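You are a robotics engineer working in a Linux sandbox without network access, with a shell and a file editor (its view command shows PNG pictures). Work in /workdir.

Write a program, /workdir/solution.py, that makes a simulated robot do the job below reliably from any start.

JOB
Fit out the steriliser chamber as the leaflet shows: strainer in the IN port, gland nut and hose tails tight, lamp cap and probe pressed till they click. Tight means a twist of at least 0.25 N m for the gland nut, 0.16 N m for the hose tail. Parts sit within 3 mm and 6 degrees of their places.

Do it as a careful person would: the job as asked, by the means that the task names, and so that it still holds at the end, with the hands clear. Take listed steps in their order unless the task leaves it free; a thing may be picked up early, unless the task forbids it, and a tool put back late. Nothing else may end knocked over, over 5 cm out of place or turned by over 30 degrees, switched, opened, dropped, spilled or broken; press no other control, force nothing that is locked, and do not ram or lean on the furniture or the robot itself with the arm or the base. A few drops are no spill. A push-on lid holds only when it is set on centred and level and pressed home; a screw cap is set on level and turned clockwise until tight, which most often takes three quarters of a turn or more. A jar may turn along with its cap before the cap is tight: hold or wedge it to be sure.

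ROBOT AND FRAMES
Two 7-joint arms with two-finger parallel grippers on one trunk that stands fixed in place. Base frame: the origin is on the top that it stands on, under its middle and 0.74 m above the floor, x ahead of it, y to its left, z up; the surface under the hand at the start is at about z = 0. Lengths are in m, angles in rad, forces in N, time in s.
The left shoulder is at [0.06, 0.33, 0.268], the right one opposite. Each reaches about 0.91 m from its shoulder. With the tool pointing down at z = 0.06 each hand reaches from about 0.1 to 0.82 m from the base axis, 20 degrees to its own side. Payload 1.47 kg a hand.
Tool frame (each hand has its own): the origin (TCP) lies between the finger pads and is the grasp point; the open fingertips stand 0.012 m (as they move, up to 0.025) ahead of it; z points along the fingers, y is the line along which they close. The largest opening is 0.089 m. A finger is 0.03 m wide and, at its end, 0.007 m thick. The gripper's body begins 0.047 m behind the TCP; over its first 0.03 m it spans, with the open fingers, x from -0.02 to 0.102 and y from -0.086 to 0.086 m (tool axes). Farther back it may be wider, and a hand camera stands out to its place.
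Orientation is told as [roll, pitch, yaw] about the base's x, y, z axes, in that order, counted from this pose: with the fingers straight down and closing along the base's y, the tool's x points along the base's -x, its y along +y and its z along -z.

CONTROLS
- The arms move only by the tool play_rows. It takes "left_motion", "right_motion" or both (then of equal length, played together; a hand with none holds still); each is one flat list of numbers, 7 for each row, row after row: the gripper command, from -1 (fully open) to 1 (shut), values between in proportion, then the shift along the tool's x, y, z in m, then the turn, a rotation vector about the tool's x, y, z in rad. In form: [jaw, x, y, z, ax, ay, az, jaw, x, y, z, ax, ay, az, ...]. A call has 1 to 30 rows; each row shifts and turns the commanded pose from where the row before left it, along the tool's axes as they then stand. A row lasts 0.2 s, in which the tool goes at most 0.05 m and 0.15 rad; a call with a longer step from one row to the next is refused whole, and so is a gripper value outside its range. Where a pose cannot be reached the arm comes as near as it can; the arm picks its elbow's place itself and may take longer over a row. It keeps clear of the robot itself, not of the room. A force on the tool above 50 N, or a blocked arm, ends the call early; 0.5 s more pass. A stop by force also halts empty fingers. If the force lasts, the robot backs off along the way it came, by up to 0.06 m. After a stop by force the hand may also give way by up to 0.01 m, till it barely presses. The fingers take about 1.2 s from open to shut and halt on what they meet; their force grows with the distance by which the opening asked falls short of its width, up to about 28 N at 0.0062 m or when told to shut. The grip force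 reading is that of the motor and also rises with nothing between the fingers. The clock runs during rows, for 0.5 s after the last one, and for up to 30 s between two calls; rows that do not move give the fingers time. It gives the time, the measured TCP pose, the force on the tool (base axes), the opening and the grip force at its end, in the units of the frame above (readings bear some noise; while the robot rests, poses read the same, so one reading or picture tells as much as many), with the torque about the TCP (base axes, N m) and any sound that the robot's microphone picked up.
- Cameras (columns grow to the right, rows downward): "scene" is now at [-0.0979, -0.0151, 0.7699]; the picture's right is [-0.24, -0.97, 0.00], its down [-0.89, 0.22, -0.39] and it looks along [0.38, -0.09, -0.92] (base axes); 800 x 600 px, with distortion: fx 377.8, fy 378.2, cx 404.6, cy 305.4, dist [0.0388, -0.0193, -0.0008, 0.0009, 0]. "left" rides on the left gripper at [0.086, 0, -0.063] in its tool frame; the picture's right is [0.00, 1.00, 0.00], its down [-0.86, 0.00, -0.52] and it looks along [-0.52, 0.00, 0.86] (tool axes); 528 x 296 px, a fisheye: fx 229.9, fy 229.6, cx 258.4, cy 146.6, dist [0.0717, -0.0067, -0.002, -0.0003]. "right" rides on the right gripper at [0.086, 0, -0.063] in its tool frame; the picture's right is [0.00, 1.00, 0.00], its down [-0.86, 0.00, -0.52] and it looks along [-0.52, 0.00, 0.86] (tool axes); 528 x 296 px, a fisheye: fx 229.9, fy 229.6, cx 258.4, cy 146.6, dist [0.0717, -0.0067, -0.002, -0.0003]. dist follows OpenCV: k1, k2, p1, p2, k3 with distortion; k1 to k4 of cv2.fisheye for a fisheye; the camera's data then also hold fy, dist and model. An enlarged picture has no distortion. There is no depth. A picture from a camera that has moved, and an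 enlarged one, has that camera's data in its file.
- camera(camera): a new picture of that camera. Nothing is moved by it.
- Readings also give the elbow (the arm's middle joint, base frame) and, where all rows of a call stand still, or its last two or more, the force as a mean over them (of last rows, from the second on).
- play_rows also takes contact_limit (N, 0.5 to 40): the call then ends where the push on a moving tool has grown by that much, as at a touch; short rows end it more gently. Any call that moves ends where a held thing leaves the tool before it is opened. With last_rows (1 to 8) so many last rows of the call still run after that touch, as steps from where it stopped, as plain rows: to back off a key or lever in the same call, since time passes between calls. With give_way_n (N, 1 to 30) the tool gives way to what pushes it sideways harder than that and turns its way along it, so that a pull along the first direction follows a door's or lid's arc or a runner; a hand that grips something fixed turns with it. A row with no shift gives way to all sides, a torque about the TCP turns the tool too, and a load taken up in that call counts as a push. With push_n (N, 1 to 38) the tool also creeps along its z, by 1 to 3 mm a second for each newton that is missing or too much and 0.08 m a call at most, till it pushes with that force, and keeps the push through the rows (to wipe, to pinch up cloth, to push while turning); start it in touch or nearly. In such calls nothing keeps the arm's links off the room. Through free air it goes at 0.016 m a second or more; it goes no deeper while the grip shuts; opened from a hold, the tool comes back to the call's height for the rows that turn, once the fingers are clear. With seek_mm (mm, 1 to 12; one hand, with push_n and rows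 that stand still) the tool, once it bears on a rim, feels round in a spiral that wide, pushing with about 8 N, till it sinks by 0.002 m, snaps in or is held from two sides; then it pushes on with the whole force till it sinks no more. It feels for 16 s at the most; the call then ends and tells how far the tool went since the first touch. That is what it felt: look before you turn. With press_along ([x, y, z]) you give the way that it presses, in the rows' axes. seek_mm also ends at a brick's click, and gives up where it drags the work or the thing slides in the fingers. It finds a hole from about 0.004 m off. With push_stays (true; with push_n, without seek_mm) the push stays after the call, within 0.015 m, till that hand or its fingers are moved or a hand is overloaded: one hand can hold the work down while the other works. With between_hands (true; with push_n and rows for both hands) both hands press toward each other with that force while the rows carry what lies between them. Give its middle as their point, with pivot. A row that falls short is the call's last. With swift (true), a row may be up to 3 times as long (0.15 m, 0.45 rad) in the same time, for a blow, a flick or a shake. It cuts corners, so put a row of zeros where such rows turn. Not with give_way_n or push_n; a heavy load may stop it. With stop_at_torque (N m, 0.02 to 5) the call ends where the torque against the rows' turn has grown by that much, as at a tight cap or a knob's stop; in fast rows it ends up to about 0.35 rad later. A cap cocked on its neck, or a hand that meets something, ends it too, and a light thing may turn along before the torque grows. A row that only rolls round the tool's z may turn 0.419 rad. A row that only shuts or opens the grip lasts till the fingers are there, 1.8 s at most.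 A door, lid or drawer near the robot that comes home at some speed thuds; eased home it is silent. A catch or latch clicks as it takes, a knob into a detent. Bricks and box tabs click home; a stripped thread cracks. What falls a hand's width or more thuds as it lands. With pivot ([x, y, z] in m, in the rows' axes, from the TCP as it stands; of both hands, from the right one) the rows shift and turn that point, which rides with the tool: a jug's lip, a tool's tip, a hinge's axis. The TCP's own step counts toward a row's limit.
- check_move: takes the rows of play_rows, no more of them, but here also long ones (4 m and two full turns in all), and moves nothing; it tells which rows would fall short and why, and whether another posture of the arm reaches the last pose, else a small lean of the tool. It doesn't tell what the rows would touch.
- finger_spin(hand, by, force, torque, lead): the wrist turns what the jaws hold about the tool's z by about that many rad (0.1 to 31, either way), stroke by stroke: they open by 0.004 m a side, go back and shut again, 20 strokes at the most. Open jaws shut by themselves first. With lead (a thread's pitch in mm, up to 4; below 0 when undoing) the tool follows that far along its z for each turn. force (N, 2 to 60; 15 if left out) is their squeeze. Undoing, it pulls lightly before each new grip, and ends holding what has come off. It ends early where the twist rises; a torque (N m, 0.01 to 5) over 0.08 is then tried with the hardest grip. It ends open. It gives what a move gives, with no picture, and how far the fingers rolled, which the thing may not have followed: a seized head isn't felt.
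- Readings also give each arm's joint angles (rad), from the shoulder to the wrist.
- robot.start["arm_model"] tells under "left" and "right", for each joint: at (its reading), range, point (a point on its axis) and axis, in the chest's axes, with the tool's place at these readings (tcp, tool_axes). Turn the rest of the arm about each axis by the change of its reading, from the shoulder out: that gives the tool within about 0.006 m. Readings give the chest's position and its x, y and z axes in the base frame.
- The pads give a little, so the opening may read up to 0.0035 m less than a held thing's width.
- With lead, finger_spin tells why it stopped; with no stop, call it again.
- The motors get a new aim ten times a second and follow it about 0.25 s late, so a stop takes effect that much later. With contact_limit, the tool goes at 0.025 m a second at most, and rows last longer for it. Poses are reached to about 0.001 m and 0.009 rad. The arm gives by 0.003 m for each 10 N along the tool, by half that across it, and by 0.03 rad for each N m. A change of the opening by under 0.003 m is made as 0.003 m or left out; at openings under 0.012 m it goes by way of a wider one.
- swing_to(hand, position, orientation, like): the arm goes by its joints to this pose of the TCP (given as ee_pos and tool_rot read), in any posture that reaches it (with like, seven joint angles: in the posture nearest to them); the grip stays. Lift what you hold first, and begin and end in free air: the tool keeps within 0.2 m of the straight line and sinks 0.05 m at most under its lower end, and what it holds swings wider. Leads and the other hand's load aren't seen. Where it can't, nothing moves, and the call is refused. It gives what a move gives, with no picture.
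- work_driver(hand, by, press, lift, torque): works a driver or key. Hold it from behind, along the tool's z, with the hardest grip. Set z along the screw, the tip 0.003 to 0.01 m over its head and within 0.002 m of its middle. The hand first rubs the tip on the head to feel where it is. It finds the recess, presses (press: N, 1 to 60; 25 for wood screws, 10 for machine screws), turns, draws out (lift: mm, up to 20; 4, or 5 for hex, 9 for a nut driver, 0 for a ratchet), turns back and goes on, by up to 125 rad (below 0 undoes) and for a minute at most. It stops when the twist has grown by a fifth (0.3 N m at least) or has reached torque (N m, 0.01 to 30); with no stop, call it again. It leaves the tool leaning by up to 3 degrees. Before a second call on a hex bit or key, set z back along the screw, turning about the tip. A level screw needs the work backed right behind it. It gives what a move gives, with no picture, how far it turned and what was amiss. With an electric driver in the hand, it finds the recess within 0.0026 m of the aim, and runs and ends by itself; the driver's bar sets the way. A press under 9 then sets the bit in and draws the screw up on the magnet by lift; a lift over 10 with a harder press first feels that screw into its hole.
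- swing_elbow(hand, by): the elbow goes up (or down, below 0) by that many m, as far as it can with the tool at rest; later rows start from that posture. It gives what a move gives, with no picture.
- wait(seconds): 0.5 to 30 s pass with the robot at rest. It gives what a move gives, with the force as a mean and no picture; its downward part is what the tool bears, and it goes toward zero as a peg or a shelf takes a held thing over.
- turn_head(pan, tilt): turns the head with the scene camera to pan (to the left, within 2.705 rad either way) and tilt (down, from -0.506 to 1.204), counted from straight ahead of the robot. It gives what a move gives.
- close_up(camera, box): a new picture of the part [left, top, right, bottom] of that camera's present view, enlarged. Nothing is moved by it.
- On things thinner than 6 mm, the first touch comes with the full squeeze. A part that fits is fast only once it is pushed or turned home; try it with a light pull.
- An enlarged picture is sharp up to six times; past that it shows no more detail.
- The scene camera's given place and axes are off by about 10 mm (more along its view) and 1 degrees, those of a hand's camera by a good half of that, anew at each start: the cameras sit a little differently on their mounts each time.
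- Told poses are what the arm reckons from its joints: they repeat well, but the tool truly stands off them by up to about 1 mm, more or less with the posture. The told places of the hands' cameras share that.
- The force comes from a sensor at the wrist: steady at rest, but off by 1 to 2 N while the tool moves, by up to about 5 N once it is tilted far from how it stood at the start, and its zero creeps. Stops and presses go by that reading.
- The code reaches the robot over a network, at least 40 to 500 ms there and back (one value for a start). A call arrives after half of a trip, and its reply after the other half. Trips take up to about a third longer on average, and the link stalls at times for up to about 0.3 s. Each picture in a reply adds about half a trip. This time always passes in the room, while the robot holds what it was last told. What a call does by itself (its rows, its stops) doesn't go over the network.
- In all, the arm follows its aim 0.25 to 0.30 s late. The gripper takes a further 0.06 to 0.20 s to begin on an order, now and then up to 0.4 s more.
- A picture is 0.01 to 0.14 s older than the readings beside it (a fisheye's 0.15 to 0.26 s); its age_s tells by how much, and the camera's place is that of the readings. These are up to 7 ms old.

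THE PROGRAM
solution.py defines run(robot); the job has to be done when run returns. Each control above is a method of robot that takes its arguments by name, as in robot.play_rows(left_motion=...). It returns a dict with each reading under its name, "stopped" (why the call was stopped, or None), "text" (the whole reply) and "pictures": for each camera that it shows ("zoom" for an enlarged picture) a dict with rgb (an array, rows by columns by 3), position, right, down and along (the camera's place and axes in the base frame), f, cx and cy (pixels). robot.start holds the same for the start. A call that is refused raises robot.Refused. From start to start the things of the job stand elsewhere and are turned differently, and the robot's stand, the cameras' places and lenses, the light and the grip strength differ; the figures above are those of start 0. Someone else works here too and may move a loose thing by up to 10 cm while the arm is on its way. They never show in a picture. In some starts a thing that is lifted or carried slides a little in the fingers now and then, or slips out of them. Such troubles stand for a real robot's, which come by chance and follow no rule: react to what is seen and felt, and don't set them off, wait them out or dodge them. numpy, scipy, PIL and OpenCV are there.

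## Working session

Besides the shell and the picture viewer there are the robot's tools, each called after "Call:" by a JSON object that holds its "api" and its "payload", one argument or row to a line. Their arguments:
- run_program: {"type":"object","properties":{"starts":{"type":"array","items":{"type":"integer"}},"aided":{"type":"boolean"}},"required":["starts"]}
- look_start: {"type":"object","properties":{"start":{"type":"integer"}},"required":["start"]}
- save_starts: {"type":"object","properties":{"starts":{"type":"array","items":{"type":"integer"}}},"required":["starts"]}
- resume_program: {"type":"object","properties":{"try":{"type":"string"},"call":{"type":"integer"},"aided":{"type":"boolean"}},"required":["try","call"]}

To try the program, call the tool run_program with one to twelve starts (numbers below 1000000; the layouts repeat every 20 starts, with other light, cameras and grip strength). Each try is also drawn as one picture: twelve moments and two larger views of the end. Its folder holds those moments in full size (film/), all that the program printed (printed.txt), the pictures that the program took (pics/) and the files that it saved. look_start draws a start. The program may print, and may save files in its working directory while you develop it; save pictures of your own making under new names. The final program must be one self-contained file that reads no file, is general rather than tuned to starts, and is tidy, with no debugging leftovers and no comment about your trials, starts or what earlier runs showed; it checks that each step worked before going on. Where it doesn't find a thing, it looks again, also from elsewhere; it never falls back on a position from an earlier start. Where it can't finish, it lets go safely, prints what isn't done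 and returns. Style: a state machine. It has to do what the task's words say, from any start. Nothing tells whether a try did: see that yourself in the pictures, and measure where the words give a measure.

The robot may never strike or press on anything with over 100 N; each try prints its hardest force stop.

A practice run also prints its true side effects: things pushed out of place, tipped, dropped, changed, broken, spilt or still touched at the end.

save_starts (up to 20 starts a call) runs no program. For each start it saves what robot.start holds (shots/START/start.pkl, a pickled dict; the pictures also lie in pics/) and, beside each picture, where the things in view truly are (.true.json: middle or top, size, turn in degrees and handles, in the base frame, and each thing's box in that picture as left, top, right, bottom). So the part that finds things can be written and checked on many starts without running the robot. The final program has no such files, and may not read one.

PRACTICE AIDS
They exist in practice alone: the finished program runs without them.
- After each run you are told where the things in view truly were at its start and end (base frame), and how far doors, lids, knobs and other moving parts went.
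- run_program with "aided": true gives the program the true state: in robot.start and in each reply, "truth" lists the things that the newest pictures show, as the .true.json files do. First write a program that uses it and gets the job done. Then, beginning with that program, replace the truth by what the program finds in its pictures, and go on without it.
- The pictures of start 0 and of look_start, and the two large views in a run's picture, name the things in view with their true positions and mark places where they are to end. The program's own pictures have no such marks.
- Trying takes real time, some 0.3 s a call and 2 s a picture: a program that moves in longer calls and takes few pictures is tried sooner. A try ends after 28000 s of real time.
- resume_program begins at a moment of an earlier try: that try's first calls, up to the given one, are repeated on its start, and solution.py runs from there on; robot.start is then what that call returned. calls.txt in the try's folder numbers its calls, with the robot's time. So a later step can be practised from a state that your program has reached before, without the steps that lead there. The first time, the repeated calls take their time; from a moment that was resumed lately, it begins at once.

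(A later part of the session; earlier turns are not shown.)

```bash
                    if lower(arm, foot_of(arm) - deep - 0.006, 4, 0.003):
                        lower(arm, foot_of(arm) - deep - 0.006, 8)
                    lower(arm, foot_of(arm) - deep, 3)
                elif step.press:
                    lower(arm, foot_of(arm) - deep, 5)
                return mouth
            arm.move(shifted(over, UP * 0.01), step=0.006)
            self.make_sure(arm)
        raise Setback(f"the {step.kind.name} does not go in")

    def window(self, arm, part, tool):
        """How far the tool can roll back and forth from this pose without touching anything."""
        rolls = np.arange(-60, 61) * 0.1
        joints = arm.chain.solve(tool, arm.joints)[0] + np.outer(rolls, np.eye(7)[6])
        other = self.world.rig.other(arm)
        solids = self.world.things(part) + self.world.arm_solids(other, other.joints)
        tools = tool @ pose(np.zeros(3), about_z(rolls))
        tips, rest, links = self.world.clearance(arm, tools, joints, part.kind.width + 0.008, solids)
        free = (tips > 0) & (rest > 0.002) & (links > -0.005)
        free &= (joints[:, 6] > arm.chain.low[6] + 0.15) & (joints[:, 6] < arm.chain.high[6] - 0.15)
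        free[60] = True
        runs = ndimage.label(free)[0]
        return rolls[runs == runs[60]][[0, -1]]

    def grip_in_place(self, arm, part):
        """Brings the open fingers round a part that stands in the chamber."""
        grasp, opening = grasp_frame(part.kind, part.frame, 0, None), part.kind.width + 0.008
        reach = self.planner.best(arm, grips_on(part.frame[None], grasp), opening, 0.05, part)
        if not reach:
            raise Unreachable(f"the {arm.hand} hand cannot get at the {part.kind.name}")
        arm.grip(opening)
        self.world.travel(arm, reach.above, reach.joints)
        if feel_to(arm, reach.tool, step=0.003):
            raise Setback(f"the fingers met something on the way to the {part.kind.name}")

    def screw(self, arm, step, part, place):
        """Turns a part that sits on its thread clockwise, stroke by stroke, until it is tight."""
        kind, lead = step.kind, step.pitch / (2 * np.pi)
        grasp = grasp_frame(kind, np.eye(4), 0, None)
        first_foot = foot_of(arm) if arm.part else part.frame[2, 3]
        yaw = yaw_of(arm.aim) + np.pi

        def tool_at(roll, foot):
            return pose([*place[:2], max(foot, step.home)], about_z(yaw - roll)) @ grasp
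        low, high = self.window(arm, part, tool_at(0, step.home))
        if high - low < 0.5:
            raise Unreachable(f"the {arm.hand} hand has no room to turn the {kind.name}")
        roll, turned = 0.0, 0.0
        if arm.part:
            roll = turned = min(high, 1.5)
            axis = pose(place - UP * lead * roll, about_z(-roll)) @ pose(-place)
            if arm.glide(axis @ arm.aim, angle=0.1, stop_at_torque=0.12):
                roll = turned = wrap(yaw - yaw_of(arm.aim) - np.pi)
            self.let_go(arm)
        low = max(low, min(high, roll + 1.5) - 3.0)
        high = min(high, low + 3.0)
        while turned < 45:
            arm.move(tool_at(low, first_foot - lead * turned), angle=0.35)
            roll, idle = low, arm.twist
            arm.grip(kind.width - 0.01)
            if abs(arm.width - kind.width) > 0.0035:
                raise Setback(f"the fingers did not close on the {kind.name}")
            while roll < high - 0.03 and arm.twist - idle < step.torque:
                goal = high if arm.twist - idle < 0.09 else roll + 0.04
                stopped = arm.glide(tool_at(goal, first_foot - lead * (turned + goal - low)), angle=0.1,
                                    **({"stop_at_torque": 0.12} if goal == high else {}))
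                roll = max(goal + wrap(yaw - goal - yaw_of(arm.aim) - np.pi), roll + 0.01) if stopped else goal
            tight = arm.twist - idle >= step.torque
            turned += roll - low
            D['turned'] = turned, arm.twist - idle, low, high
            arm.grip(kind.width + 0.008)
            if tight:
                return
        raise Setback(f"the {kind.name} does not get tight")

    def press(self, arm, step, part):
        """Pushes the part down with the fingertips, harder each time, until it clicks or is home."""
        kind, rig = step.kind, self.world.rig
        opening = SLEEVE.width + 0.003 if kind is SEAL else 0.0
        place = seat_of(step, arm.chamber)[:3, 3]
        home = place[2] + kind.height + fingertip(opening)
        top = part.frame[2, 3] + kind.height + fingertip(opening)
        tools = pose([*(part.frame[:2, 3] if kind is SEAL else place[:2]), home + 0.001], [tool_rotation(yaw) for yaw in SPINS])
        reach = self.planner.best(arm, tools, opening, top - home + 0.015, part)
        if not reach:
            raise Unreachable(f"the {arm.hand} hand cannot press on the {kind.name}")
        arm.grip(opening)
        self.world.travel(arm, reach.above, reach.joints)
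        rise(arm, -0.01)
        clicks = rig.clicks
        for force in (25, 40, None) if step.press else (4, 8):
            depth = arm.aim[2, 3] - home + 0.0003 * (force or 50) * step.press
            arm.glide(shifted(arm.aim, -UP * depth), step=0.001, **({"contact_limit": force} if force else {}))
            if rig.clicks > clicks or arm.tool[2, 3] + 0.0003 * arm.force[2] < home + 0.001:
                break
        D['pressed'] = arm.tool[2, 3] - home, rig.clicks - clicks
        arm.move(reach.above)
E
python3 - <<'E'
import sys; sys.path.insert(0,'/workdir/dev')
from ed import *
sub('src/k_hands.py','''        if part.in_block:
            lower(arm, 0)
''','')
sub('src/f_rig.py','''    def rows_to(self''','''    @property
    def twist(self):
        """The torque with which a thing resists being turned clockwise, seen from above."""
        return float(self.reading("wrist_torque")[2])

    def rows_to(self''')
E
cat > src/l_job.py <<'E'


# ---------------------------------------------------------------- the job

class State(enum.Enum):
    LOOK_ROUND = enum.auto()
    CALIBRATE = enum.auto()
    FIND_PARTS = enum.auto()
    CHOOSE = enum.auto()
    TAKE = enum.auto()
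    SET_DOWN = enum.auto()
    INSERT = enum.auto()
    SCREW = enum.auto()
    PRESS = enum.auto()
    CHECK = enum.auto()
    RECOVER = enum.auto()
    LEAVE = enum.auto()
    DONE = enum.auto()


class Job:
    """The state machine: each state is the method of that name, and returns the next state."""

    PATIENCE = 14       # setbacks and new plans for one step of the leaflet

    def __init__(self, robot):
        self.rig = Rig(robot)
        self.world = World(self.rig)
        self.planner = Planner(self.world)
        self.eyes = Eyes(self.world, self.planner)
        self.scout = Scout(self.world, self.eyes)
        self.hands = Hands(self.world, self.planner, self.eyes)
        self.calibrated = False
        self.crowded = None     # parts to be moved away before the chamber is built up beside them
        self.plan = None        # how the part in work is to be moved
        self.moving = None      # that part
        self.arm = None         # the arm that did the latest work
        self.place = None       # where the part of this step went in, once it is in the chamber
        self.finished = False   # whether it has since been tightened or has clicked
        self.tries = 0

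    @property
    def index(self):
        return next((i for i, part in enumerate(self.world.parts) if not part.fitted), None)

    @property
    def step(self):
        return STEPS[self.index]

    @property
    def part(self):
        return self.world.parts[self.index]

    def run(self):
        state = State.LOOK_ROUND
        while state is not State.DONE:
            try:
                state = getattr(self, state.name.lower())()
            except (Setback, self.rig.robot.Refused) as setback:
                print(f"{state.name}: {setback}")
                self.learn_from(state, setback)
                self.tries += 1
                state = State.RECOVER
            if self.tries > self.PATIENCE and state is not State.DONE:
                state = State.LEAVE

    def learn_from(self, state, setback):
        """Makes the planner shy of the pose at which something went wrong."""
        reach = {State.TAKE: "take", State.SET_DOWN: "put", State.INSERT: "put"}.get(state)
        if reach:
            cost = 20 if isinstance(setback, Unreachable) else 0.7
            self.planner.shunned.append((self.plan.arm, getattr(self.plan, reach).tool, cost))
        elif state in (State.SCREW, State.PRESS) and isinstance(setback, Unreachable):
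            self.arm = self.rig.other(self.arm)

    def look_round(self):
        self.scout.look_round()
        return State.CALIBRATE

    def calibrate(self):
        for arm in self.rig.arms:
            self.eyes.calibrate(arm)
            self.world.park(arm)
        self.scout.calibrate()
        self.calibrated = True
        return State.FIND_PARTS

    def find_parts(self):
        if not self.scout.find_parts(self.part):
            self.tries += 4
            raise Setback(f"the {self.part.kind.name} is not to be found")
        return State.CHOOSE

    def choose(self):
        if self.index is None:
            return State.LEAVE
        if self.part.frame is None:
            return State.FIND_PARTS
        if self.crowded is None:
            self.crowded = [part for part in self.world.parts[self.index + 1:]
                            if part.frame is not None and not part.in_block and self.planner.hemmed_in(part)]
        self.plan = None
        while self.crowded and not self.plan:
            self.moving = self.crowded.pop()
            self.plan = self.moving.frame is not None and self.planner.plan(self.moving)
        if not self.plan:
            self.moving, self.plan = self.part, self.planner.plan(self.part, self.step)
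        if not self.plan:
            self.tries += 2
            self.planner.shunned.clear()
            raise Setback(f"there is no way to take the {self.part.kind.name}")
        self.arm = self.plan.arm
        return State.TAKE

    def take(self):
        if not self.hands.approach(self.moving, self.plan):
            self.tries += 1
            return State.CHOOSE
        self.hands.take(self.moving, self.plan)
        return State.INSERT if self.plan.target.fits else State.SET_DOWN

    def set_down(self):
        self.hands.carry(self.arm, self.plan.put)
        self.hands.set_down(self.arm, self.plan.put)
        self.tries += self.moving.moves > 2
        return State.CHOOSE

    def insert(self):
        clicks = self.rig.clicks
        self.hands.carry(self.arm, self.plan.put)
        self.place = self.hands.insert(self.arm, self.step, self.plan.target.frames[0, 2, 3])
        self.finished = self.step.press and self.rig.clicks > clicks
        if self.step.torque:
            return State.SCREW
        self.hands.let_go(self.arm)
        return State.CHECK

    def screw(self):
        if not self.arm.part:
            self.hands.grip_in_place(self.arm, self.part)
        self.hands.screw(self.arm, self.step, self.part, self.place)
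        self.finished = True
        return State.CHECK

    def press(self):
        clicks = self.rig.clicks
        self.hands.press(self.arm, self.step, self.part)
        self.finished = self.rig.clicks > clicks
        self.tries += 1
        return State.CHECK

    def check(self):
        step, part = self.step, self.part
        self.world.park(self.rig.other(self.arm))
        part.frame = self.eyes.inspect_round(self.arm, step)
        if part.frame is None:
            self.place = None
            self.world.dropped.add(part.kind)
            raise Setback(f"the {part.kind.name} is not in its place")
        if step.torque and not self.finished:
            return State.SCREW
        if part.frame[2, 3] > step.home + 0.0025 and not self.finished:
            return State.PRESS
        part.fitted, part.frame = True, seat_of(step, self.world.chamber)
        self.place, self.finished, self.tries = None, False, 0
        return State.CHOOSE

    def recover(self):
        self.free_the_hands()
        if not self.calibrated:
            return State.LOOK_ROUND
        return State.FIND_PARTS if self.place is None else State.CHECK

    def free_the_hands(self):
        """Leaves what is held where it is safe, and draws the fingers up and away."""
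        for arm in self.rig.arms:
            if arm.part and not self.eyes.holds(arm):
                self.world.dropped.add(arm.part.kind)
                arm.part.frame = arm.part = None
            if arm.part and self.place is None:
                self.hands.put_back(arm, self.plan)
            if arm.part:
                self.hands.let_go(arm)
            if arm.tool[2, 3] < 0.2:
                arm.grip(max(arm.opening, arm.width + 0.008))
                feel_to(arm, shifted(arm.aim, UP * 0.06), 10, 0.005)

    def leave(self):
        for action in (self.free_the_hands, self.scout.clear_the_view):
            try:
                action()
            except (Setback, self.rig.robot.Refused) as setback:
                print(f"LEAVE: {setback}")
        undone = [step.name for step, part in zip(STEPS, self.world.parts) if not part.fitted]
        print("Not done: " + "; ".join(undone) if undone else "The chamber is fitted out.")
        return State.DONE


def run(robot):
    Job(robot).run()
E
python3 - <<'E'
import sys; sys.path.insert(0,'/workdir/dev')
from ed import *
sub('src/k_hands.py','''    def line_up(self''','''    def put_back(self, arm, plan):
        """Returns the held part to where it was taken from, or else to an open place, or else to whatever is below."""
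        part = arm.part
        frames = [shifted(part.frame, (spot - part.middle) * [1, 1, 0]) for spot in self.planner.free_spots(part, 3)]
        reaches = [plan.take]
        if frames and not part.in_block:
            reaches.append(self.planner.best(arm, np.array(frames) @ plan.grasp, plan.opening, 0.05, part))
        for reach in filter(None, reaches):
            try:
                self.carry(arm, reach)
            except Unreachable:
                continue
            self.set_down(arm, reach)
            return
        lower(arm, part.kind.lowest(arm.aim @ arm.hold), step=0.003)

    def line_up(self''')
sub('src/i_eyes.py','''    def inspect(self, arm, step):''','''    def inspect_round(self, arm, step):
        """Draws the hand up and inspects the step's part, from other sides too if it is not seen at first."""
        top = seat_of(step, arm.chamber)[:3, 3] + UP * step.kind.height
        if length(arm.aim[:3, 3] - top) < 0.1:
            arm.move(shifted(arm.aim, UP * max(top[2] + 0.055 - arm.aim[2, 3], 0)), step=0.012)
            if (frame := self.inspect(arm, step)) is not None:
                return frame
        for yaws in (vec(-0.4, 0, 0.4), arm.chain.side * vec(1.2, 1.6, 2.0)):
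            self.face(arm, top, yaws, (0.2,), 0.24)
            if (frame := self.inspect(arm, step)) is not None:
                return frame
        return None

    def inspect(self, arm, step):''')
H='dev/harness.py'
sub(H,"correction=arm and arm.correction,","correction=(arm or self).calibration.correction, white=(arm or self).calibration.white,")
between(H,'def _loc(','def which_layout','''_rec = recognise
def recognise(*a):
    s = _rec(*a); D['last'] = s.score; return s
def tinfo(t): return t and (t['tilt'], t['foot_top_z'])
def _loc(out, eyes, arm, part, *a, **k):
    t = true_of(part)
    log('LOCATE', part.kind.name, out, round(D['last'], 2), mm(part.middle), 'err', t and mm(part.middle - t['centre']), tinfo(t), np.degrees(attitude(part.frame)).round())
traced(Eyes, 'locate', _loc)
traced(Eyes, 'calibrate', lambda out, eyes, arm: log('CAL', arm.hand, round(out, 2), mm(arm.calibration.correction[:3, 3]), rotvec_of(arm.calibration.correction[:3, :3]), mm(arm.chamber[:3, 3]), round(yaw_of(arm.chamber), 4), arm.calibration.white.round(2)))
def _meas(out, eyes, arm, step):
    f = arm.tool @ arm.hold; t = true_of(Part(arm.part.kind, f))
    log('MEASURE', step.kind.name, round(D['share'], 2), 'mouth-nom', mm(out - apply(arm.chamber, vec(*step.place, step.entry)[None])[0]), 'foot-mouth', mm(f[:3, 3] - out), 'axis', f[:2, 2].round(3),
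        'est-true', t and (mm(Part(arm.part.kind, f).middle - t['centre']), t['tilt']))
traced(Eyes, 'measure', _meas)
def _insp(out, eyes, arm, step):
    t = true_of(Part(step.kind, seat_of(step, arm.chamber)))
    log('INSPECT', step.kind.name, round(D['share'], 2), out is not None and mm((out - seat_of(step, arm.chamber))[:3, 3]), 'true', t and (t['centre'], round(1e3 * (t['centre'][2] - step.kind.height / 2 - step.home), 1), t['tilt']))
traced(Eyes, 'inspect', _insp)
traced(Hands, 'screw', lambda *a: log('SCREWED', a[3].name, np.round(D['turned'], 2)))
traced(Hands, 'press', lambda *a: log('PRESSED', a[3].name, mm(D['pressed'][0]), D['pressed'][1]))
traced(Hands, 'insert', lambda out, h, arm, step, deep: log('INSERTED', step.name, mm((arm.tool @ arm.hold)[:3, 3] - out * [1, 1, 0])))
traced(Planner, 'plan', lambda p, planner, part, step=None: log('PLAN', part.kind.name, *((p.arm.hand, 'tilt', round(math.atan2(p.grasp[2, 0], -p.grasp[2, 2]), 2), 'cost', round(p.cost, 1), 'fits', p.target.fits, 'take', mm(p.take.tool[:3, 3]), 'put', mm(p.put.tool[:3, 3])) if p else ['NONE'])))
traced(Scout, 'assign', None); Scout.assign = staticmethod(Scout.assign)
_assign = Scout.assign
def assign(sightings, parts):
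    c = _assign(sightings, parts); D['chosen'] = c
    log('ASSIGN', ' '.join(f"{p.kind.name.split()[-1]}:" + (f"{c[p].score:.2f}@{c[p].middle[0]*1e3:.0f},{c[p].middle[1]*1e3:.0f}" if p in c else '--') for p in parts)); return c
Scout.assign = staticmethod(assign)
traced(Scout, 'find_boxes', lambda o, s, v: log('BOXES', s.world.block is not None and (mm(s.world.block[:2, 3]), round(math.degrees(yaw_of(s.world.block)))), [mm(b.frame[:2, 3]) for b in s.world.scenery], 'leaflet', mm(s.world.leaflet[:2, 3]), 'chamber', mm(s.world.chamber[:2, 3])))
def print(*a): log('PRINT', *a); builtins.print(*a)
def _state(name):
    f = getattr(Job, name)
    def wrapped(job):
        D['world'] = job.world; D['job'] = job; D['tag'] = name if job.index is None else job.part.kind.name.split()[-1]
        if name in ('choose', 'check', 'screw', 'press', 'insert', 'find_parts', 'take'): checkpoint(job, name)
        log('STATE', name, D['tag'], 'call', D['n'], 'time', job.rig.readings.get('time'), 'real', round(time.time() - D['t0']))
        return f(job)
    setattr(Job, name, wrapped)
for _s in State:
    if _s is not State.DONE: _state(_s.name.lower())
class _P(pickle.Pickler):
    def persistent_id(s, o):
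        if o is D['job'].rig.robot: return 'robot'
        if isinstance(o, Kind): return 'k' + o.name
        if isinstance(o, type) and globals().get(o.__name__) is o: return 'c' + o.__name__
class _U(pickle.Unpickler):
    def persistent_load(s, i): return s.robot if i == 'robot' else KINDS[i[1:]] if i[0] == 'k' else globals()[i[1:]]
def checkpoint(job, name):
    rig = job.rig; keep = rig.readings, rig.overview, [a.lens for a in rig.arms]
    small = lambda p: p and {**p, 'rgb': np.broadcast_to(np.uint8(0), p['rgb'].shape).shape}
    rig.readings = {k: v for k, v in rig.readings.items() if k not in ('pictures', 'truth')}; rig.overview = small(rig.overview)
    for a in rig.arms: a.lens = small(a.lens)
    with open(f'cp_{D["n"]}_{name}.pkl', 'wb') as f: _P(f).dump(job)
    rig.readings, rig.overview = keep[:2]
    for a, l in zip(rig.arms, keep[2]): a.lens = l
def restore(robot, path):
    u = _U(open(path, 'rb')); u.robot = robot; job = u.load(); D['n'] = int(path.split('cp_')[1].split('_')[0])
    for p in [job.rig.overview] + [a.lens for a in job.rig.arms]: p['rgb'] = np.zeros(p['rgb'], np.uint8)
    job.rig.settled = False; D['job'] = job; D['world'] = job.world
    return job
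''')
between(H,'def which_layout',None,'')
sub(H,"traced(Scout, 'assign', None); Scout.assign = staticmethod(Scout.assign)\n",'')
sub('src/l_job.py','''    def run(self):
        state = State.LOOK_ROUND
''','''    def run(self, state=State.LOOK_ROUND):
''')
E
echo > dev/none.py; ./mk.sh dev/none.py; python3 -m pyflakes solution.py 2>&1 | head
```

```text
2271 solution.py
python3.13: No module named pyflakes
```

```bash
cd /workdir && wc -l src/*.py dev/harness.py && cat mk.sh && cat src/a_geom.py src/b_kin.py
```

```text
    83 src/a_geom.py
    58 src/b_kin.py
   150 src/c_shapes.py
   198 src/d_models.py
   226 src/e_vision.py
   189 src/f_rig.py
   197 src/g_world.py
   201 src/h_plan.py
   232 src/i_eyes.py
   187 src/j_scout.py
   244 src/k_hands.py
   199 src/l_job.py
   106 dev/harness.py
  2270 total
#!/bin/bash
cd /workdir; cat src/[a-y]_*.py dev/harness.py "$@" > solution.py; python3 -c "import ast;ast.parse(open('solution.py').read())" && wc -l solution.py
"""Fit out the steriliser chamber as its leaflet shows."""
import copy
import enum
import functools
import math
from dataclasses import dataclass, field

import cv2
import numpy as np
from scipy import ndimage
from scipy.sparse.csgraph import dijkstra
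from scipy.spatial import KDTree
from scipy.spatial.transform import Rotation

HANDS = ("left", "right")
SIDE = {"left": 1.0, "right": -1.0}
UP = np.array([0.0, 0.0, 1.0])
FINGERS_DOWN = np.diag([-1.0, 1.0, -1.0])


# ---------------------------------------------------------------- geometry

def vec(*values):
    return np.array(values, float)


def length(v):
    return np.linalg.norm(v, axis=-1)


def unit(v):
    return v / (length(v)[..., None] + 1e-12)


def wrap(angle):
    return (angle + np.pi) % (2 * np.pi) - np.pi


def turn(rotvec):
    return Rotation.from_rotvec(rotvec).as_matrix()


def rotvec_of(matrix):
    return Rotation.from_matrix(matrix).as_rotvec()


def about_z(angle):
    return turn(np.multiply.outer(angle, UP))


def about_y(angle):
    return turn(np.multiply.outer(angle, vec(0, 1, 0)))


def pose(position, rotation=None):
    """A 4 x 4 pose, or a stack of them."""
    rotation = np.eye(3) if rotation is None else np.asarray(rotation)
    position = np.asarray(position, float)
    out = np.zeros(np.broadcast_shapes(position.shape[:-1], rotation.shape[:-2]) + (4, 4))
    out[..., :3, :3], out[..., :3, 3], out[..., 3, 3] = rotation, position, 1.0
    return out


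def shifted(frame, offset):
    """The pose moved by an offset in base axes."""
    return pose(frame[..., :3, 3] + offset, frame[..., :3, :3])


def apply(frame, points):
    return points @ np.swapaxes(frame[..., :3, :3], -1, -2) + frame[..., None, :3, 3]


def inverse(frame):
    return np.linalg.inv(frame)


def tool_rotation(yaw, tilt=0.0):
    """Fingers down and closing level; the camera lies opposite the yaw, raised by the tilt."""
    return about_z(yaw) @ about_y(tilt) @ FINGERS_DOWN


def grid(*axes):
    return np.stack(np.meshgrid(*axes, indexing="ij"), -1).reshape(-1, len(axes))


# ---------------------------------------------------------------- arm model

class Chain:
    """Forward and inverse kinematics of one arm, for many poses at once."""

    def __init__(self, hand, start):
        model = start["arm_model"][hand]
        chest = pose(start["chest position"], np.array(start["chest axes"]).T)
        self.side = SIDE[hand]
        self.at = np.array(model["at"])
        self.low, self.high = np.array(model["range"]).T
        self.points = apply(chest, np.array(model["point"]))
        self.axes = unit(np.array(model["axis"]) @ chest[:3, :3].T)
        self.tool = chest @ pose(model["tcp"], turn(rotvec_of(np.array(model["tool_axes"]).T)))
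        self.shoulder = self.points[0]

    def forward(self, q):
        """Tool poses, joint points and joint axes for rows of joint angles."""
        q = np.atleast_2d(q)
        frame = np.tile(np.eye(4), (len(q), 1, 1))
        points, axes = np.empty((2, len(q), 7, 3))
        for j, (point, axis) in enumerate(zip(self.points, self.axes)):
            points[:, j] = frame[:, :3, :3] @ point + frame[:, :3, 3]
            axes[:, j] = frame[:, :3, :3] @ axis
            rotation = turn(np.outer(q[:, j] - self.at[j], axis))
            frame = frame @ pose(point - rotation @ point, rotation)
        return frame @ self.tool, points, axes

    def natural(self, goals):
        """A rough posture with the elbow up, to start the search from."""
        wrist = goals[:, :3, 3] - 0.2 * goals[:, :3, 2] - self.shoulder
        q = np.tile(vec(0, -0.4, 0, 2.1, 0, 1.2, 0), (len(goals), 1))
        q[:, 0] = -self.side * np.arctan2(wrist[:, 1], wrist[:, 0])
        reached, _, axes = self.forward(q)
        error = rotvec_of(goals[:, :3, :3] @ np.swapaxes(reached[:, :3, :3], 1, 2))
        q[:, 6] = (error * axes[:, 6]).sum(1)
        return q

    def solve(self, goals, seed=None):
        """Joint angles for the poses, and how far they stay from the limits (below 0: no solution)."""
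        goals = goals.reshape(-1, 4, 4)
        free = seed is None
        q = self.natural(goals) if free else np.array(np.broadcast_to(seed, (len(goals), 7)))
        weight = vec(1, 1, 0.0 if free else 1, 1, 1, 1, 1)
        for _ in range(30 if free else 12):
            reached, points, axes = self.forward(q)
            error = np.hstack([goals[:, :3, 3] - reached[:, :3, 3],
                               0.3 * rotvec_of(goals[:, :3, :3] @ np.swapaxes(reached[:, :3, :3], 1, 2))])
            jac = np.concatenate([np.cross(axes, reached[:, None, :3, 3] - points), 0.3 * axes], 2) * weight[:, None]
            gram = np.swapaxes(jac, 1, 2) @ jac + 1e-4 * np.eye(6)
            step = (jac @ np.linalg.solve(gram, error[..., None]))[..., 0]
            q += step * np.minimum(1, 0.4 / (np.abs(step).max(1, keepdims=True) + 1e-9))
            if free:
                q[:, 6] = wrap(q[:, 6])
        margin = np.minimum(q - self.low, self.high - q).min(1)
        return q, np.where(length(error) < 0.001, margin, -1.0)
```

```bash
cd /workdir && cat src/c_shapes.py src/d_models.py
```

```text
# ---------------------------------------------------------------- shapes

@dataclass
class Box:
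    frame: np.ndarray
    half: np.ndarray
    opaque = True

    def at(self, frame):
        return Box(frame @ self.frame, self.half)

    def local(self, points):
        return (points - self.frame[:3, 3]) @ self.frame[:3, :3]

    def distance(self, points):
        over = np.abs(self.local(points)) - self.half
        return length(np.maximum(over, 0)) + np.minimum(over.max(-1), 0)

    def blocks(self, points, ways, first, last):
        """Which rays from the points run through it, between the first and the last distance."""
        ends = (vec(-1, 1)[:, None, None] * (self.half - 0.0002) - self.local(points)) / (ways @ self.frame[:3, :3] + 1e-12)
        return np.maximum(ends.min(0).max(1), first) < np.minimum(ends.max(0).min(1), last)

    def edges(self, eye, spacing):
        """Points on the edges and the edges' directions there."""
        points, tangents = [], []
        for axis in range(3):
            count = int(2 * self.half[axis] / spacing) + 1
            spans = [vec(-h, h) for h in self.half]
            spans[axis] = ((np.arange(count) + 0.5) / count * 2 - 1) * self.half[axis]
            points.append(grid(*spans))
            tangents.append(np.tile(np.eye(3)[axis], (4 * count, 1)))
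        return apply(self.frame, np.vstack(points)), np.vstack(tangents) @ self.frame[:3, :3].T

    def skin(self, spacing):
        """Points all over the surface."""
        points = grid(*[np.linspace(-h, h, int(np.ceil(2 * h / spacing)) + 1) for h in self.half])
        return apply(self.frame, points[(np.abs(points) > self.half - 1e-6).any(1)])


@dataclass
class Round:
    """A body of revolution about its z axis; outside and bore are rows of (height, radius)."""
    frame: np.ndarray
    outside: np.ndarray
    bore: np.ndarray
    opaque: bool = True

    @property
    def half(self):
        return vec(self.outside[:, 1].max(), self.outside[:, 1].max(), self.outside[-1, 0])

    def at(self, frame):
        return Round(frame @ self.frame, self.outside, self.bore, self.opaque)

    def local(self, points):
        points = (points - self.frame[:3, 3]) @ self.frame[:3, :3]
        return np.hypot(points[..., 0], points[..., 1]), points[..., 2]

    def distance(self, points):
        radius, height = self.local(points)
        out, over = radius - self.half[0], np.abs(height) - self.half[2]
        return np.hypot(np.maximum(out, 0), np.maximum(over, 0)) + np.minimum(np.maximum(out, over), 0)

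    def blocks(self, points, ways, first, last):
        """Which rays from the points run through it, between the first and the last distance."""
        steps = first[:, None] + np.outer(np.maximum(last - first, 0), np.linspace(0, 1, 40) ** 1.5)
        radius, height = self.local(points[:, None] + steps[..., None] * ways[:, None])
        inside = (np.abs(height) < self.half[2] - 0.0002) & (radius < np.interp(height, *self.outside.T) - 0.0002)
        if len(self.bore):
            inside &= radius > np.interp(height, *self.bore.T, left=-1, right=-1) + 0.0002
        return inside.any(1)

    def edges(self, eye, spacing):
        """Points on the rims and on the outline seen from the eye, and their directions."""
        eye = (eye - self.frame[:3, 3]) @ self.frame[:3, :3]
        points, tangents = [], []
        for height, radius in np.vstack([self.outside, self.bore]):
            angle = np.linspace(0, 2 * np.pi, int(2 * np.pi * radius / spacing) + 4, endpoint=False)
            points.append(np.c_[radius * np.cos(angle), radius * np.sin(angle), np.full(len(angle), height)])
            tangents.append(np.c_[-np.sin(angle), np.cos(angle), 0 * angle])
        for (z0, r0), (z1, r1) in zip(self.outside[:-1], self.outside[1:]):
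            grazing = (r0 + (r1 - r0) * (eye[2] - z0) / (z1 - z0)) / (math.hypot(eye[0], eye[1]) + 1e-9)
            if abs(grazing) < 1:
                count = int((z1 - z0) / spacing) + 1
                share = (np.arange(count)[:, None] + 0.5) / count
                for angle in math.atan2(eye[1], eye[0]) + vec(-1, 1) * math.acos(grazing):
                    low, high = (vec(r * math.cos(angle), r * math.sin(angle), z) for z, r in ((z0, r0), (z1, r1)))
                    points.append(low + share * (high - low))
                    tangents.append(np.tile(unit(high - low), (count, 1)))
        return apply(self.frame, np.vstack(points)), np.vstack(tangents) @ self.frame[:3, :3].T

    def skin(self, spacing):
        """Points all over the outer surface."""
        heights = np.linspace(-self.half[2], self.half[2], int(2 * self.half[2] / spacing) + 2)
        height, angle = grid(heights, np.arange(12) * np.pi / 6).T
        radius = np.interp(height, *self.outside.T)
        return apply(self.frame, np.c_[radius * np.cos(angle), radius * np.sin(angle), height])


def box(x, y, z):
    """A box from its spans in mm."""
    spans = np.array([x, y, z], float) / 1000
    return Box(pose(spans.mean(1)), np.abs(spans[:, 1] - spans[:, 0]) / 2)


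def lathe(outside, bore=(), at=(0, 0), opaque=True):
    """An upright body of revolution from (height, radius) pairs in mm."""
    middle = vec((outside[0][0] + outside[-1][0]) / 2, 0)
    rows = [(np.reshape(pairs, (-1, 2)) - middle) / 1000 for pairs in (outside, bore)]
    return Round(pose(vec(*at, middle[0]) / 1000), *rows, opaque)


def rod(start, end, radius):
    """A cylinder between two points, in m."""
    along = np.subtract(end, start)
    half = length(along) / 2
    return Round(pose(start + along / 2, frame_along(along)), np.array([[-half, radius], [half, radius]]), np.zeros((0, 2)))


def frame_along(axis):
    """The least turn that lays z along the axis."""
    normal = np.cross(UP, unit(axis))
    if length(normal) < 1e-9:
        return np.eye(3) if axis[2] > 0 else FINGERS_DOWN
    return turn(unit(normal) * math.acos(unit(axis)[2]))


def placed(solids, frame):
    return [solid.at(frame) for solid in solids]


def hidden(points, eye, solids):
    """Which points lie behind one of the solids, seen from the eye."""
    ways = eye - points
    far, ways = length(ways), unit(ways)
    covered = np.zeros(len(points), bool)
    for solid in solids:
        if not solid.opaque:
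            continue
        size = length(solid.half)
        towards = solid.frame[:3, 3] - points
        nearest = (towards * ways).sum(1)
        near = ~covered & (length(towards - nearest[:, None] * ways) < size) & (nearest > -size) & (nearest < far + size)
        if near.any():
            covered[near] = solid.blocks(points[near], ways[near], np.maximum(nearest[near] - size, 0.0006),
                                         np.minimum(nearest[near] + size, far[near] - 0.005))
    return covered


# ---------------------------------------------------------------- the robot's and the job's things

FULL_OPENING = 0.0888
CAMERA_TILT = math.radians(31.1)
CAMERA_MOUNT = pose([0.086, 0, -0.063], about_y(-CAMERA_TILT) @ about_z(np.pi / 2))


def fingertip(opening):
    """How far the fingertips stand ahead of the TCP; they swing on 55 mm links."""
    return math.sqrt(0.055 ** 2 - (opening / 2 - 0.008935) ** 2) - 0.030039


def finger_solids(opening):
    """Pad, plate and rib of both fingers."""
    half, tip = 500 * opening + 0.1, 1000 * fingertip(opening) - 0.2
    return [box((-wide, wide), (side * (half + inner), side * (half + outer)), (tip - 50, tip - short))
            for side in (-1, 1)
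            for wide, inner, outer, short in ((14, 0, 1.8, 0.8), (15.2, 1.8, 7, 0), (11, 7, 12.7, 19))]


def hand_solids(opening):
    """Knuckles, body and wrist."""
    half, tip = 500 * opening, 1000 * fingertip(opening)
    wide = max(half + 44, 62)
    return [*(box((-15, 15), (side * (half + 3), side * (half + 32)), (tip - 60, tip - 37)) for side in (-1, 1)),
            box((-14, 14), (-wide, wide), (-72, -28)), box((-22, 22), (-52, 52), (-85, -47)),
            box((-37, 37), (-52, 52), (-155, -80)), box((-57, -33), (-22, 22), (-122, -82)),
            lathe([(-190, 40), (-155, 40)])]


CAMERA_SOLIDS = [box((74, 110), (-15, 15), (-104, -60)), box((35, 80), (-15, 15), (-130, -92))]
ARM_FOOT = [lathe([(0, 65), (12, 65)]), lathe([(12, 50), (150, 50)]), lathe([(150, 90), (330, 90)]),
            box((-115, -40), (-30, 30), (0, 60))]
MAST = [lathe([(0, 53), (52, 53)]), lathe([(52, 42), (85, 42)]), box((-95, 73), (-31, 31), (82, 102)),
        rod(vec(0, 0, 0.1), vec(-0.2, 0, 0.75), 0.027)]

NECK, IN_PORT, OUT_PORT, PROBE_PORT = (0, 0), (0, 0.080), (0, -0.080), (-0.058, 0)


def threaded_port(y, foot, top):
    return [lathe([(foot, 11.1), (top - 11.6, 11.1)], at=(0, y)),
            lathe([(top - 11.6, 9.9), (top, 9.6)], [(top - 30, 6.7), (top - 0.7, 6.7), (top, 7.5)], at=(0, y))]


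CHAMBER = [box((-85, 50), (-115, 115), (0, 9)), lathe([(9, 32.4), (13, 32.4)]), lathe([(13, 24.9), (93, 24.9)]),
           lathe([(93, 16.5), (105, 16.3)], [(60, 11.75), (103.9, 11.75), (105, 13)]),
           *threaded_port(80, 9, 56), *threaded_port(-80, 49, 90),
           lathe([(9, 8.9), (55, 8.9)], [(20, 3.6), (53.6, 3.6), (55, 5)], at=(-58, 0)),
           rod(vec(0, 0.02, 0.020), vec(0, 0.075, 0.020), 0.007), rod(vec(0, -0.02, 0.060), vec(0, -0.075, 0.060), 0.007),
           rod(vec(-0.02, 0, 0.0285), vec(-0.055, 0, 0.0285), 0.0035)]
LEAFLET = [Box(pose([-0.019, 0, 0.1315], about_y(0.52)), vec(0.002, 0.21, 0.1525))]
BLOCK = [box((-100, 100), (-28, 28), (0, 28))]
CARTON = [box((-75, 75), (-65, 65), (0, 115))]
LEVEL = np.pi / 2

# Colours are ranges of red against blue, of green against both, and of brightness, told from the chamber's white plate.
MAT = ((-0.5, -0.18), (-0.04, 0.03), (-2.0, -0.1))
BROWN = ((0.4, 0.75), (0.0, 0.1), (-1.4, -0.3))
CLEAR = ((-0.35, 0.4), (-0.03, 0.07), (-1.2, -0.3))
RED = ((0.7, 1.4), (-0.7, -0.42), (-2.0, -0.4))
BLUE = ((-1.45, -0.78), (-0.07, 0.08), (-2.0, -0.3))
PURPLE = ((-0.25, 0.1), (-0.16, -0.08), (-1.0, -0.1))
BLACK = ((-0.05, 0.04), (-0.03, 0.02), (-2.4, -0.85))
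GREEN = ((-0.45, -0.15), (0.14, 0.6), (-2.0, -0.5))
GREY = ((-0.15, -0.085), (-0.03, 0.0), (-1.5, -0.5))
YELLOW = ((0.75, 1.8), (0.27, 0.7), (-1.3, 0.0))


@dataclass(eq=False)
class Kind:
    """A kind of part. Its frame lies under its middle as it stands in the chamber, with z up."""
    name: str
    colour: tuple
    solids: list
    width: float        # across the place where it is gripped
    zone: tuple         # heights between which it may be gripped
    tip: float          # height of the fingertips in a grip from above
    leans: tuple        # angles from upright at which it can come to rest
    stands: bool = True
    squeeze: float = 0.007
    hole: float = 0.0   # how far from the middle of the block its hole lies

    @property
    def height(self):
        return max(solid.frame[2, 3] + solid.half[2] for solid in self.solids)

    @property
    def radius(self):
        return max(solid.half[0] for solid in self.solids)

    def core(self):
        """Points within its coloured body; a thin pin is bare metal."""
        return np.vstack([solid.frame[:3, 3] * 0.15 + solid.skin(0.005) * 0.85 for solid in self.solids if solid.half[0] > 0.003])

    def lowest(self, frame):
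        """The height of its lowest point at a pose."""
        heights, radii = np.vstack([solid.outside + [solid.frame[2, 3], 0] for solid in self.solids]).T
        return frame[2, 3] + (heights * frame[2, 2] - radii * length(frame[2, :2])).min()

    def middle(self, frame):
        return frame[..., :3, 3] + frame[..., :3, 2] * self.height / 2

    def resting(self, place, lean=0.0, bearing=0.0):
        """Its pose on a level surface, with its middle over the place and its top leaning toward the bearing."""
        bearing = bearing if math.sin(lean) > 0.1 else 0.0
        frame = pose(place, about_z(bearing) @ about_y(lean) @ about_z(np.pi)) @ pose(-UP * self.height / 2)
        return shifted(frame, UP * (place[2] - self.lowest(frame)))

    def rests(self, place, leans=None, bearings=None):
        """Its poses of rest over the place; by default all of them."""
        if bearings is None:
            bearings = np.linspace(0, 2 * np.pi, max(24, int(self.height / 0.003)), endpoint=False)
        return [self.resting(place, lean, bearing) for lean in leans or self.leans
                for bearing in (bearings if math.sin(lean) > 0.1 else [0])]

    def settled(self, frame, floor=0.0):
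        """The pose of rest that is nearest to the frame."""
        lean, bearing = attitude(frame)
        return self.resting([*self.middle(frame)[:2], floor], min(self.leans, key=lambda rest: abs(rest - lean)), bearing)


def attitude(frame):
    """How far the frame's z leans from upright, and toward which bearing."""
    return math.atan2(length(frame[:2, 2]), frame[2, 2]), math.atan2(frame[1, 2], frame[0, 2])


SLEEVE = Kind("quartz sleeve", CLEAR, [lathe([(0, 9.5), (2, 11), (100, 11)], [(100, 9)], opaque=False)],
              0.022, (0.08, 0.1), 0.0895, (0, LEVEL), stands=False, hole=0.075)
SEAL = Kind("sleeve seal", RED, [lathe([(0, 16.5), (8, 16.5)], [(0, 11.3), (7, 11.3), (8, 12.3)])],
            0.033, (0, 0.008), 0.002, (0,), squeeze=0.004)
NUT = Kind("gland nut", BLUE, [lathe([(0, 24.6), (20, 24.6), (22, 23.8)], [(0, 11.6), (21.3, 11.6), (22, 12.4)])],
           0.050, (0, 0.022), 0.004, (0, LEVEL, np.pi))
LAMP = Kind("purple lamp", PURPLE, [lathe([(0, 7.5), (119, 7.5)])], 0.015, (0.1, 0.119), 0.105, (0, LEVEL),
            stands=False, hole=0.020)
CAP = Kind("lamp cap", BLACK, [lathe([(0, 14), (27.5, 14), (31, 10)], [(0, 11.3), (12, 11.3)])], 0.028, (0.002, 0.027), 0.008, (0, LEVEL, np.pi))
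STRAINER = Kind("inlet strainer", GREEN, [lathe([(0, 6), (32, 6)])], 0.012, (0.018, 0.032), 0.021, (0, LEVEL))
TAIL = Kind("hose tail", GREY, [lathe([(0, 16), (19, 16)], [(0, 10.5), (12, 10.5)]), lathe([(19, 15.3), (23.5, 5.8)]),
                                lathe([(23.5, 6), (39.6, 6.35), (46, 5.4)], [(30, 4.45), (46, 4.45)])],
            0.032, (0, 0.019), 0.003, (0, LEVEL, 1.945))
PROBE = Kind("temperature probe", YELLOW, [lathe([(0, 2.5), (21, 2.5)]), lathe([(21, 9.5), (41, 9.5), (45, 7)])],
             0.019, (0.022, 0.043), 0.028, (LEVEL, 1.25, np.pi), stands=False)


@dataclass
class Step:
    """One step of the leaflet; the heights are those of the part's foot."""
    name: str
    kind: Kind
    place: tuple        # in the chamber's frame
    entry: float        # where it first meets the chamber
    inside: float       # below this it is past the rim
    deep: float         # how far the fingers take it
    home: float         # where it ends
    press: bool = False
    torque: float = 0.0
    pitch: float = 0.0


STEPS = [Step("quartz sleeve in the neck", SLEEVE, NECK, 0.105, 0.095, 0.018, 0.018),
         Step("seal over the sleeve", SEAL, NECK, 0.118, 0.118, 0.112, 0.105),
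         Step("gland nut tight", NUT, NECK, 0.118, 0.1045, 0.097, 0.097, torque=0.37, pitch=0.002),
         Step("lamp in the sleeve", LAMP, NECK, 0.119, 0.105, 0.022, 0.022),
         Step("lamp cap clicked on", CAP, NECK, 0.141, 0.132, 0.118, 0.118, press=True),
         Step("strainer in the IN port", STRAINER, IN_PORT, 0.056, 0.048, 0.0365, 0.034),
         Step("hose tail tight on IN", TAIL, IN_PORT, 0.066, 0.0545, 0.050, 0.050, torque=0.26, pitch=0.0015),
         Step("hose tail tight on OUT", TAIL, OUT_PORT, 0.090, 0.0885, 0.084, 0.084, torque=0.26, pitch=0.0015),
         Step("probe clicked in", PROBE, PROBE_PORT, 0.055, 0.051, 0.038, 0.034, press=True)]


def seat_of(step, chamber):
    return chamber @ pose([*step.place, step.home])


@dataclass(eq=False)
class Part:
    kind: Kind
    frame: np.ndarray = None
    fitted: bool = False
    moves: int = 0      # how often it was set down on the table

    @property
    def upright(self):
        return self.frame[2, 2] > 0.7

    @property
    def inverted(self):
        return self.frame[2, 2] < -0.7

    @property
    def in_block(self):
        return self.upright and self.kind.hole > 0

    @property
    def middle(self):
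        return self.kind.middle(self.frame)
```

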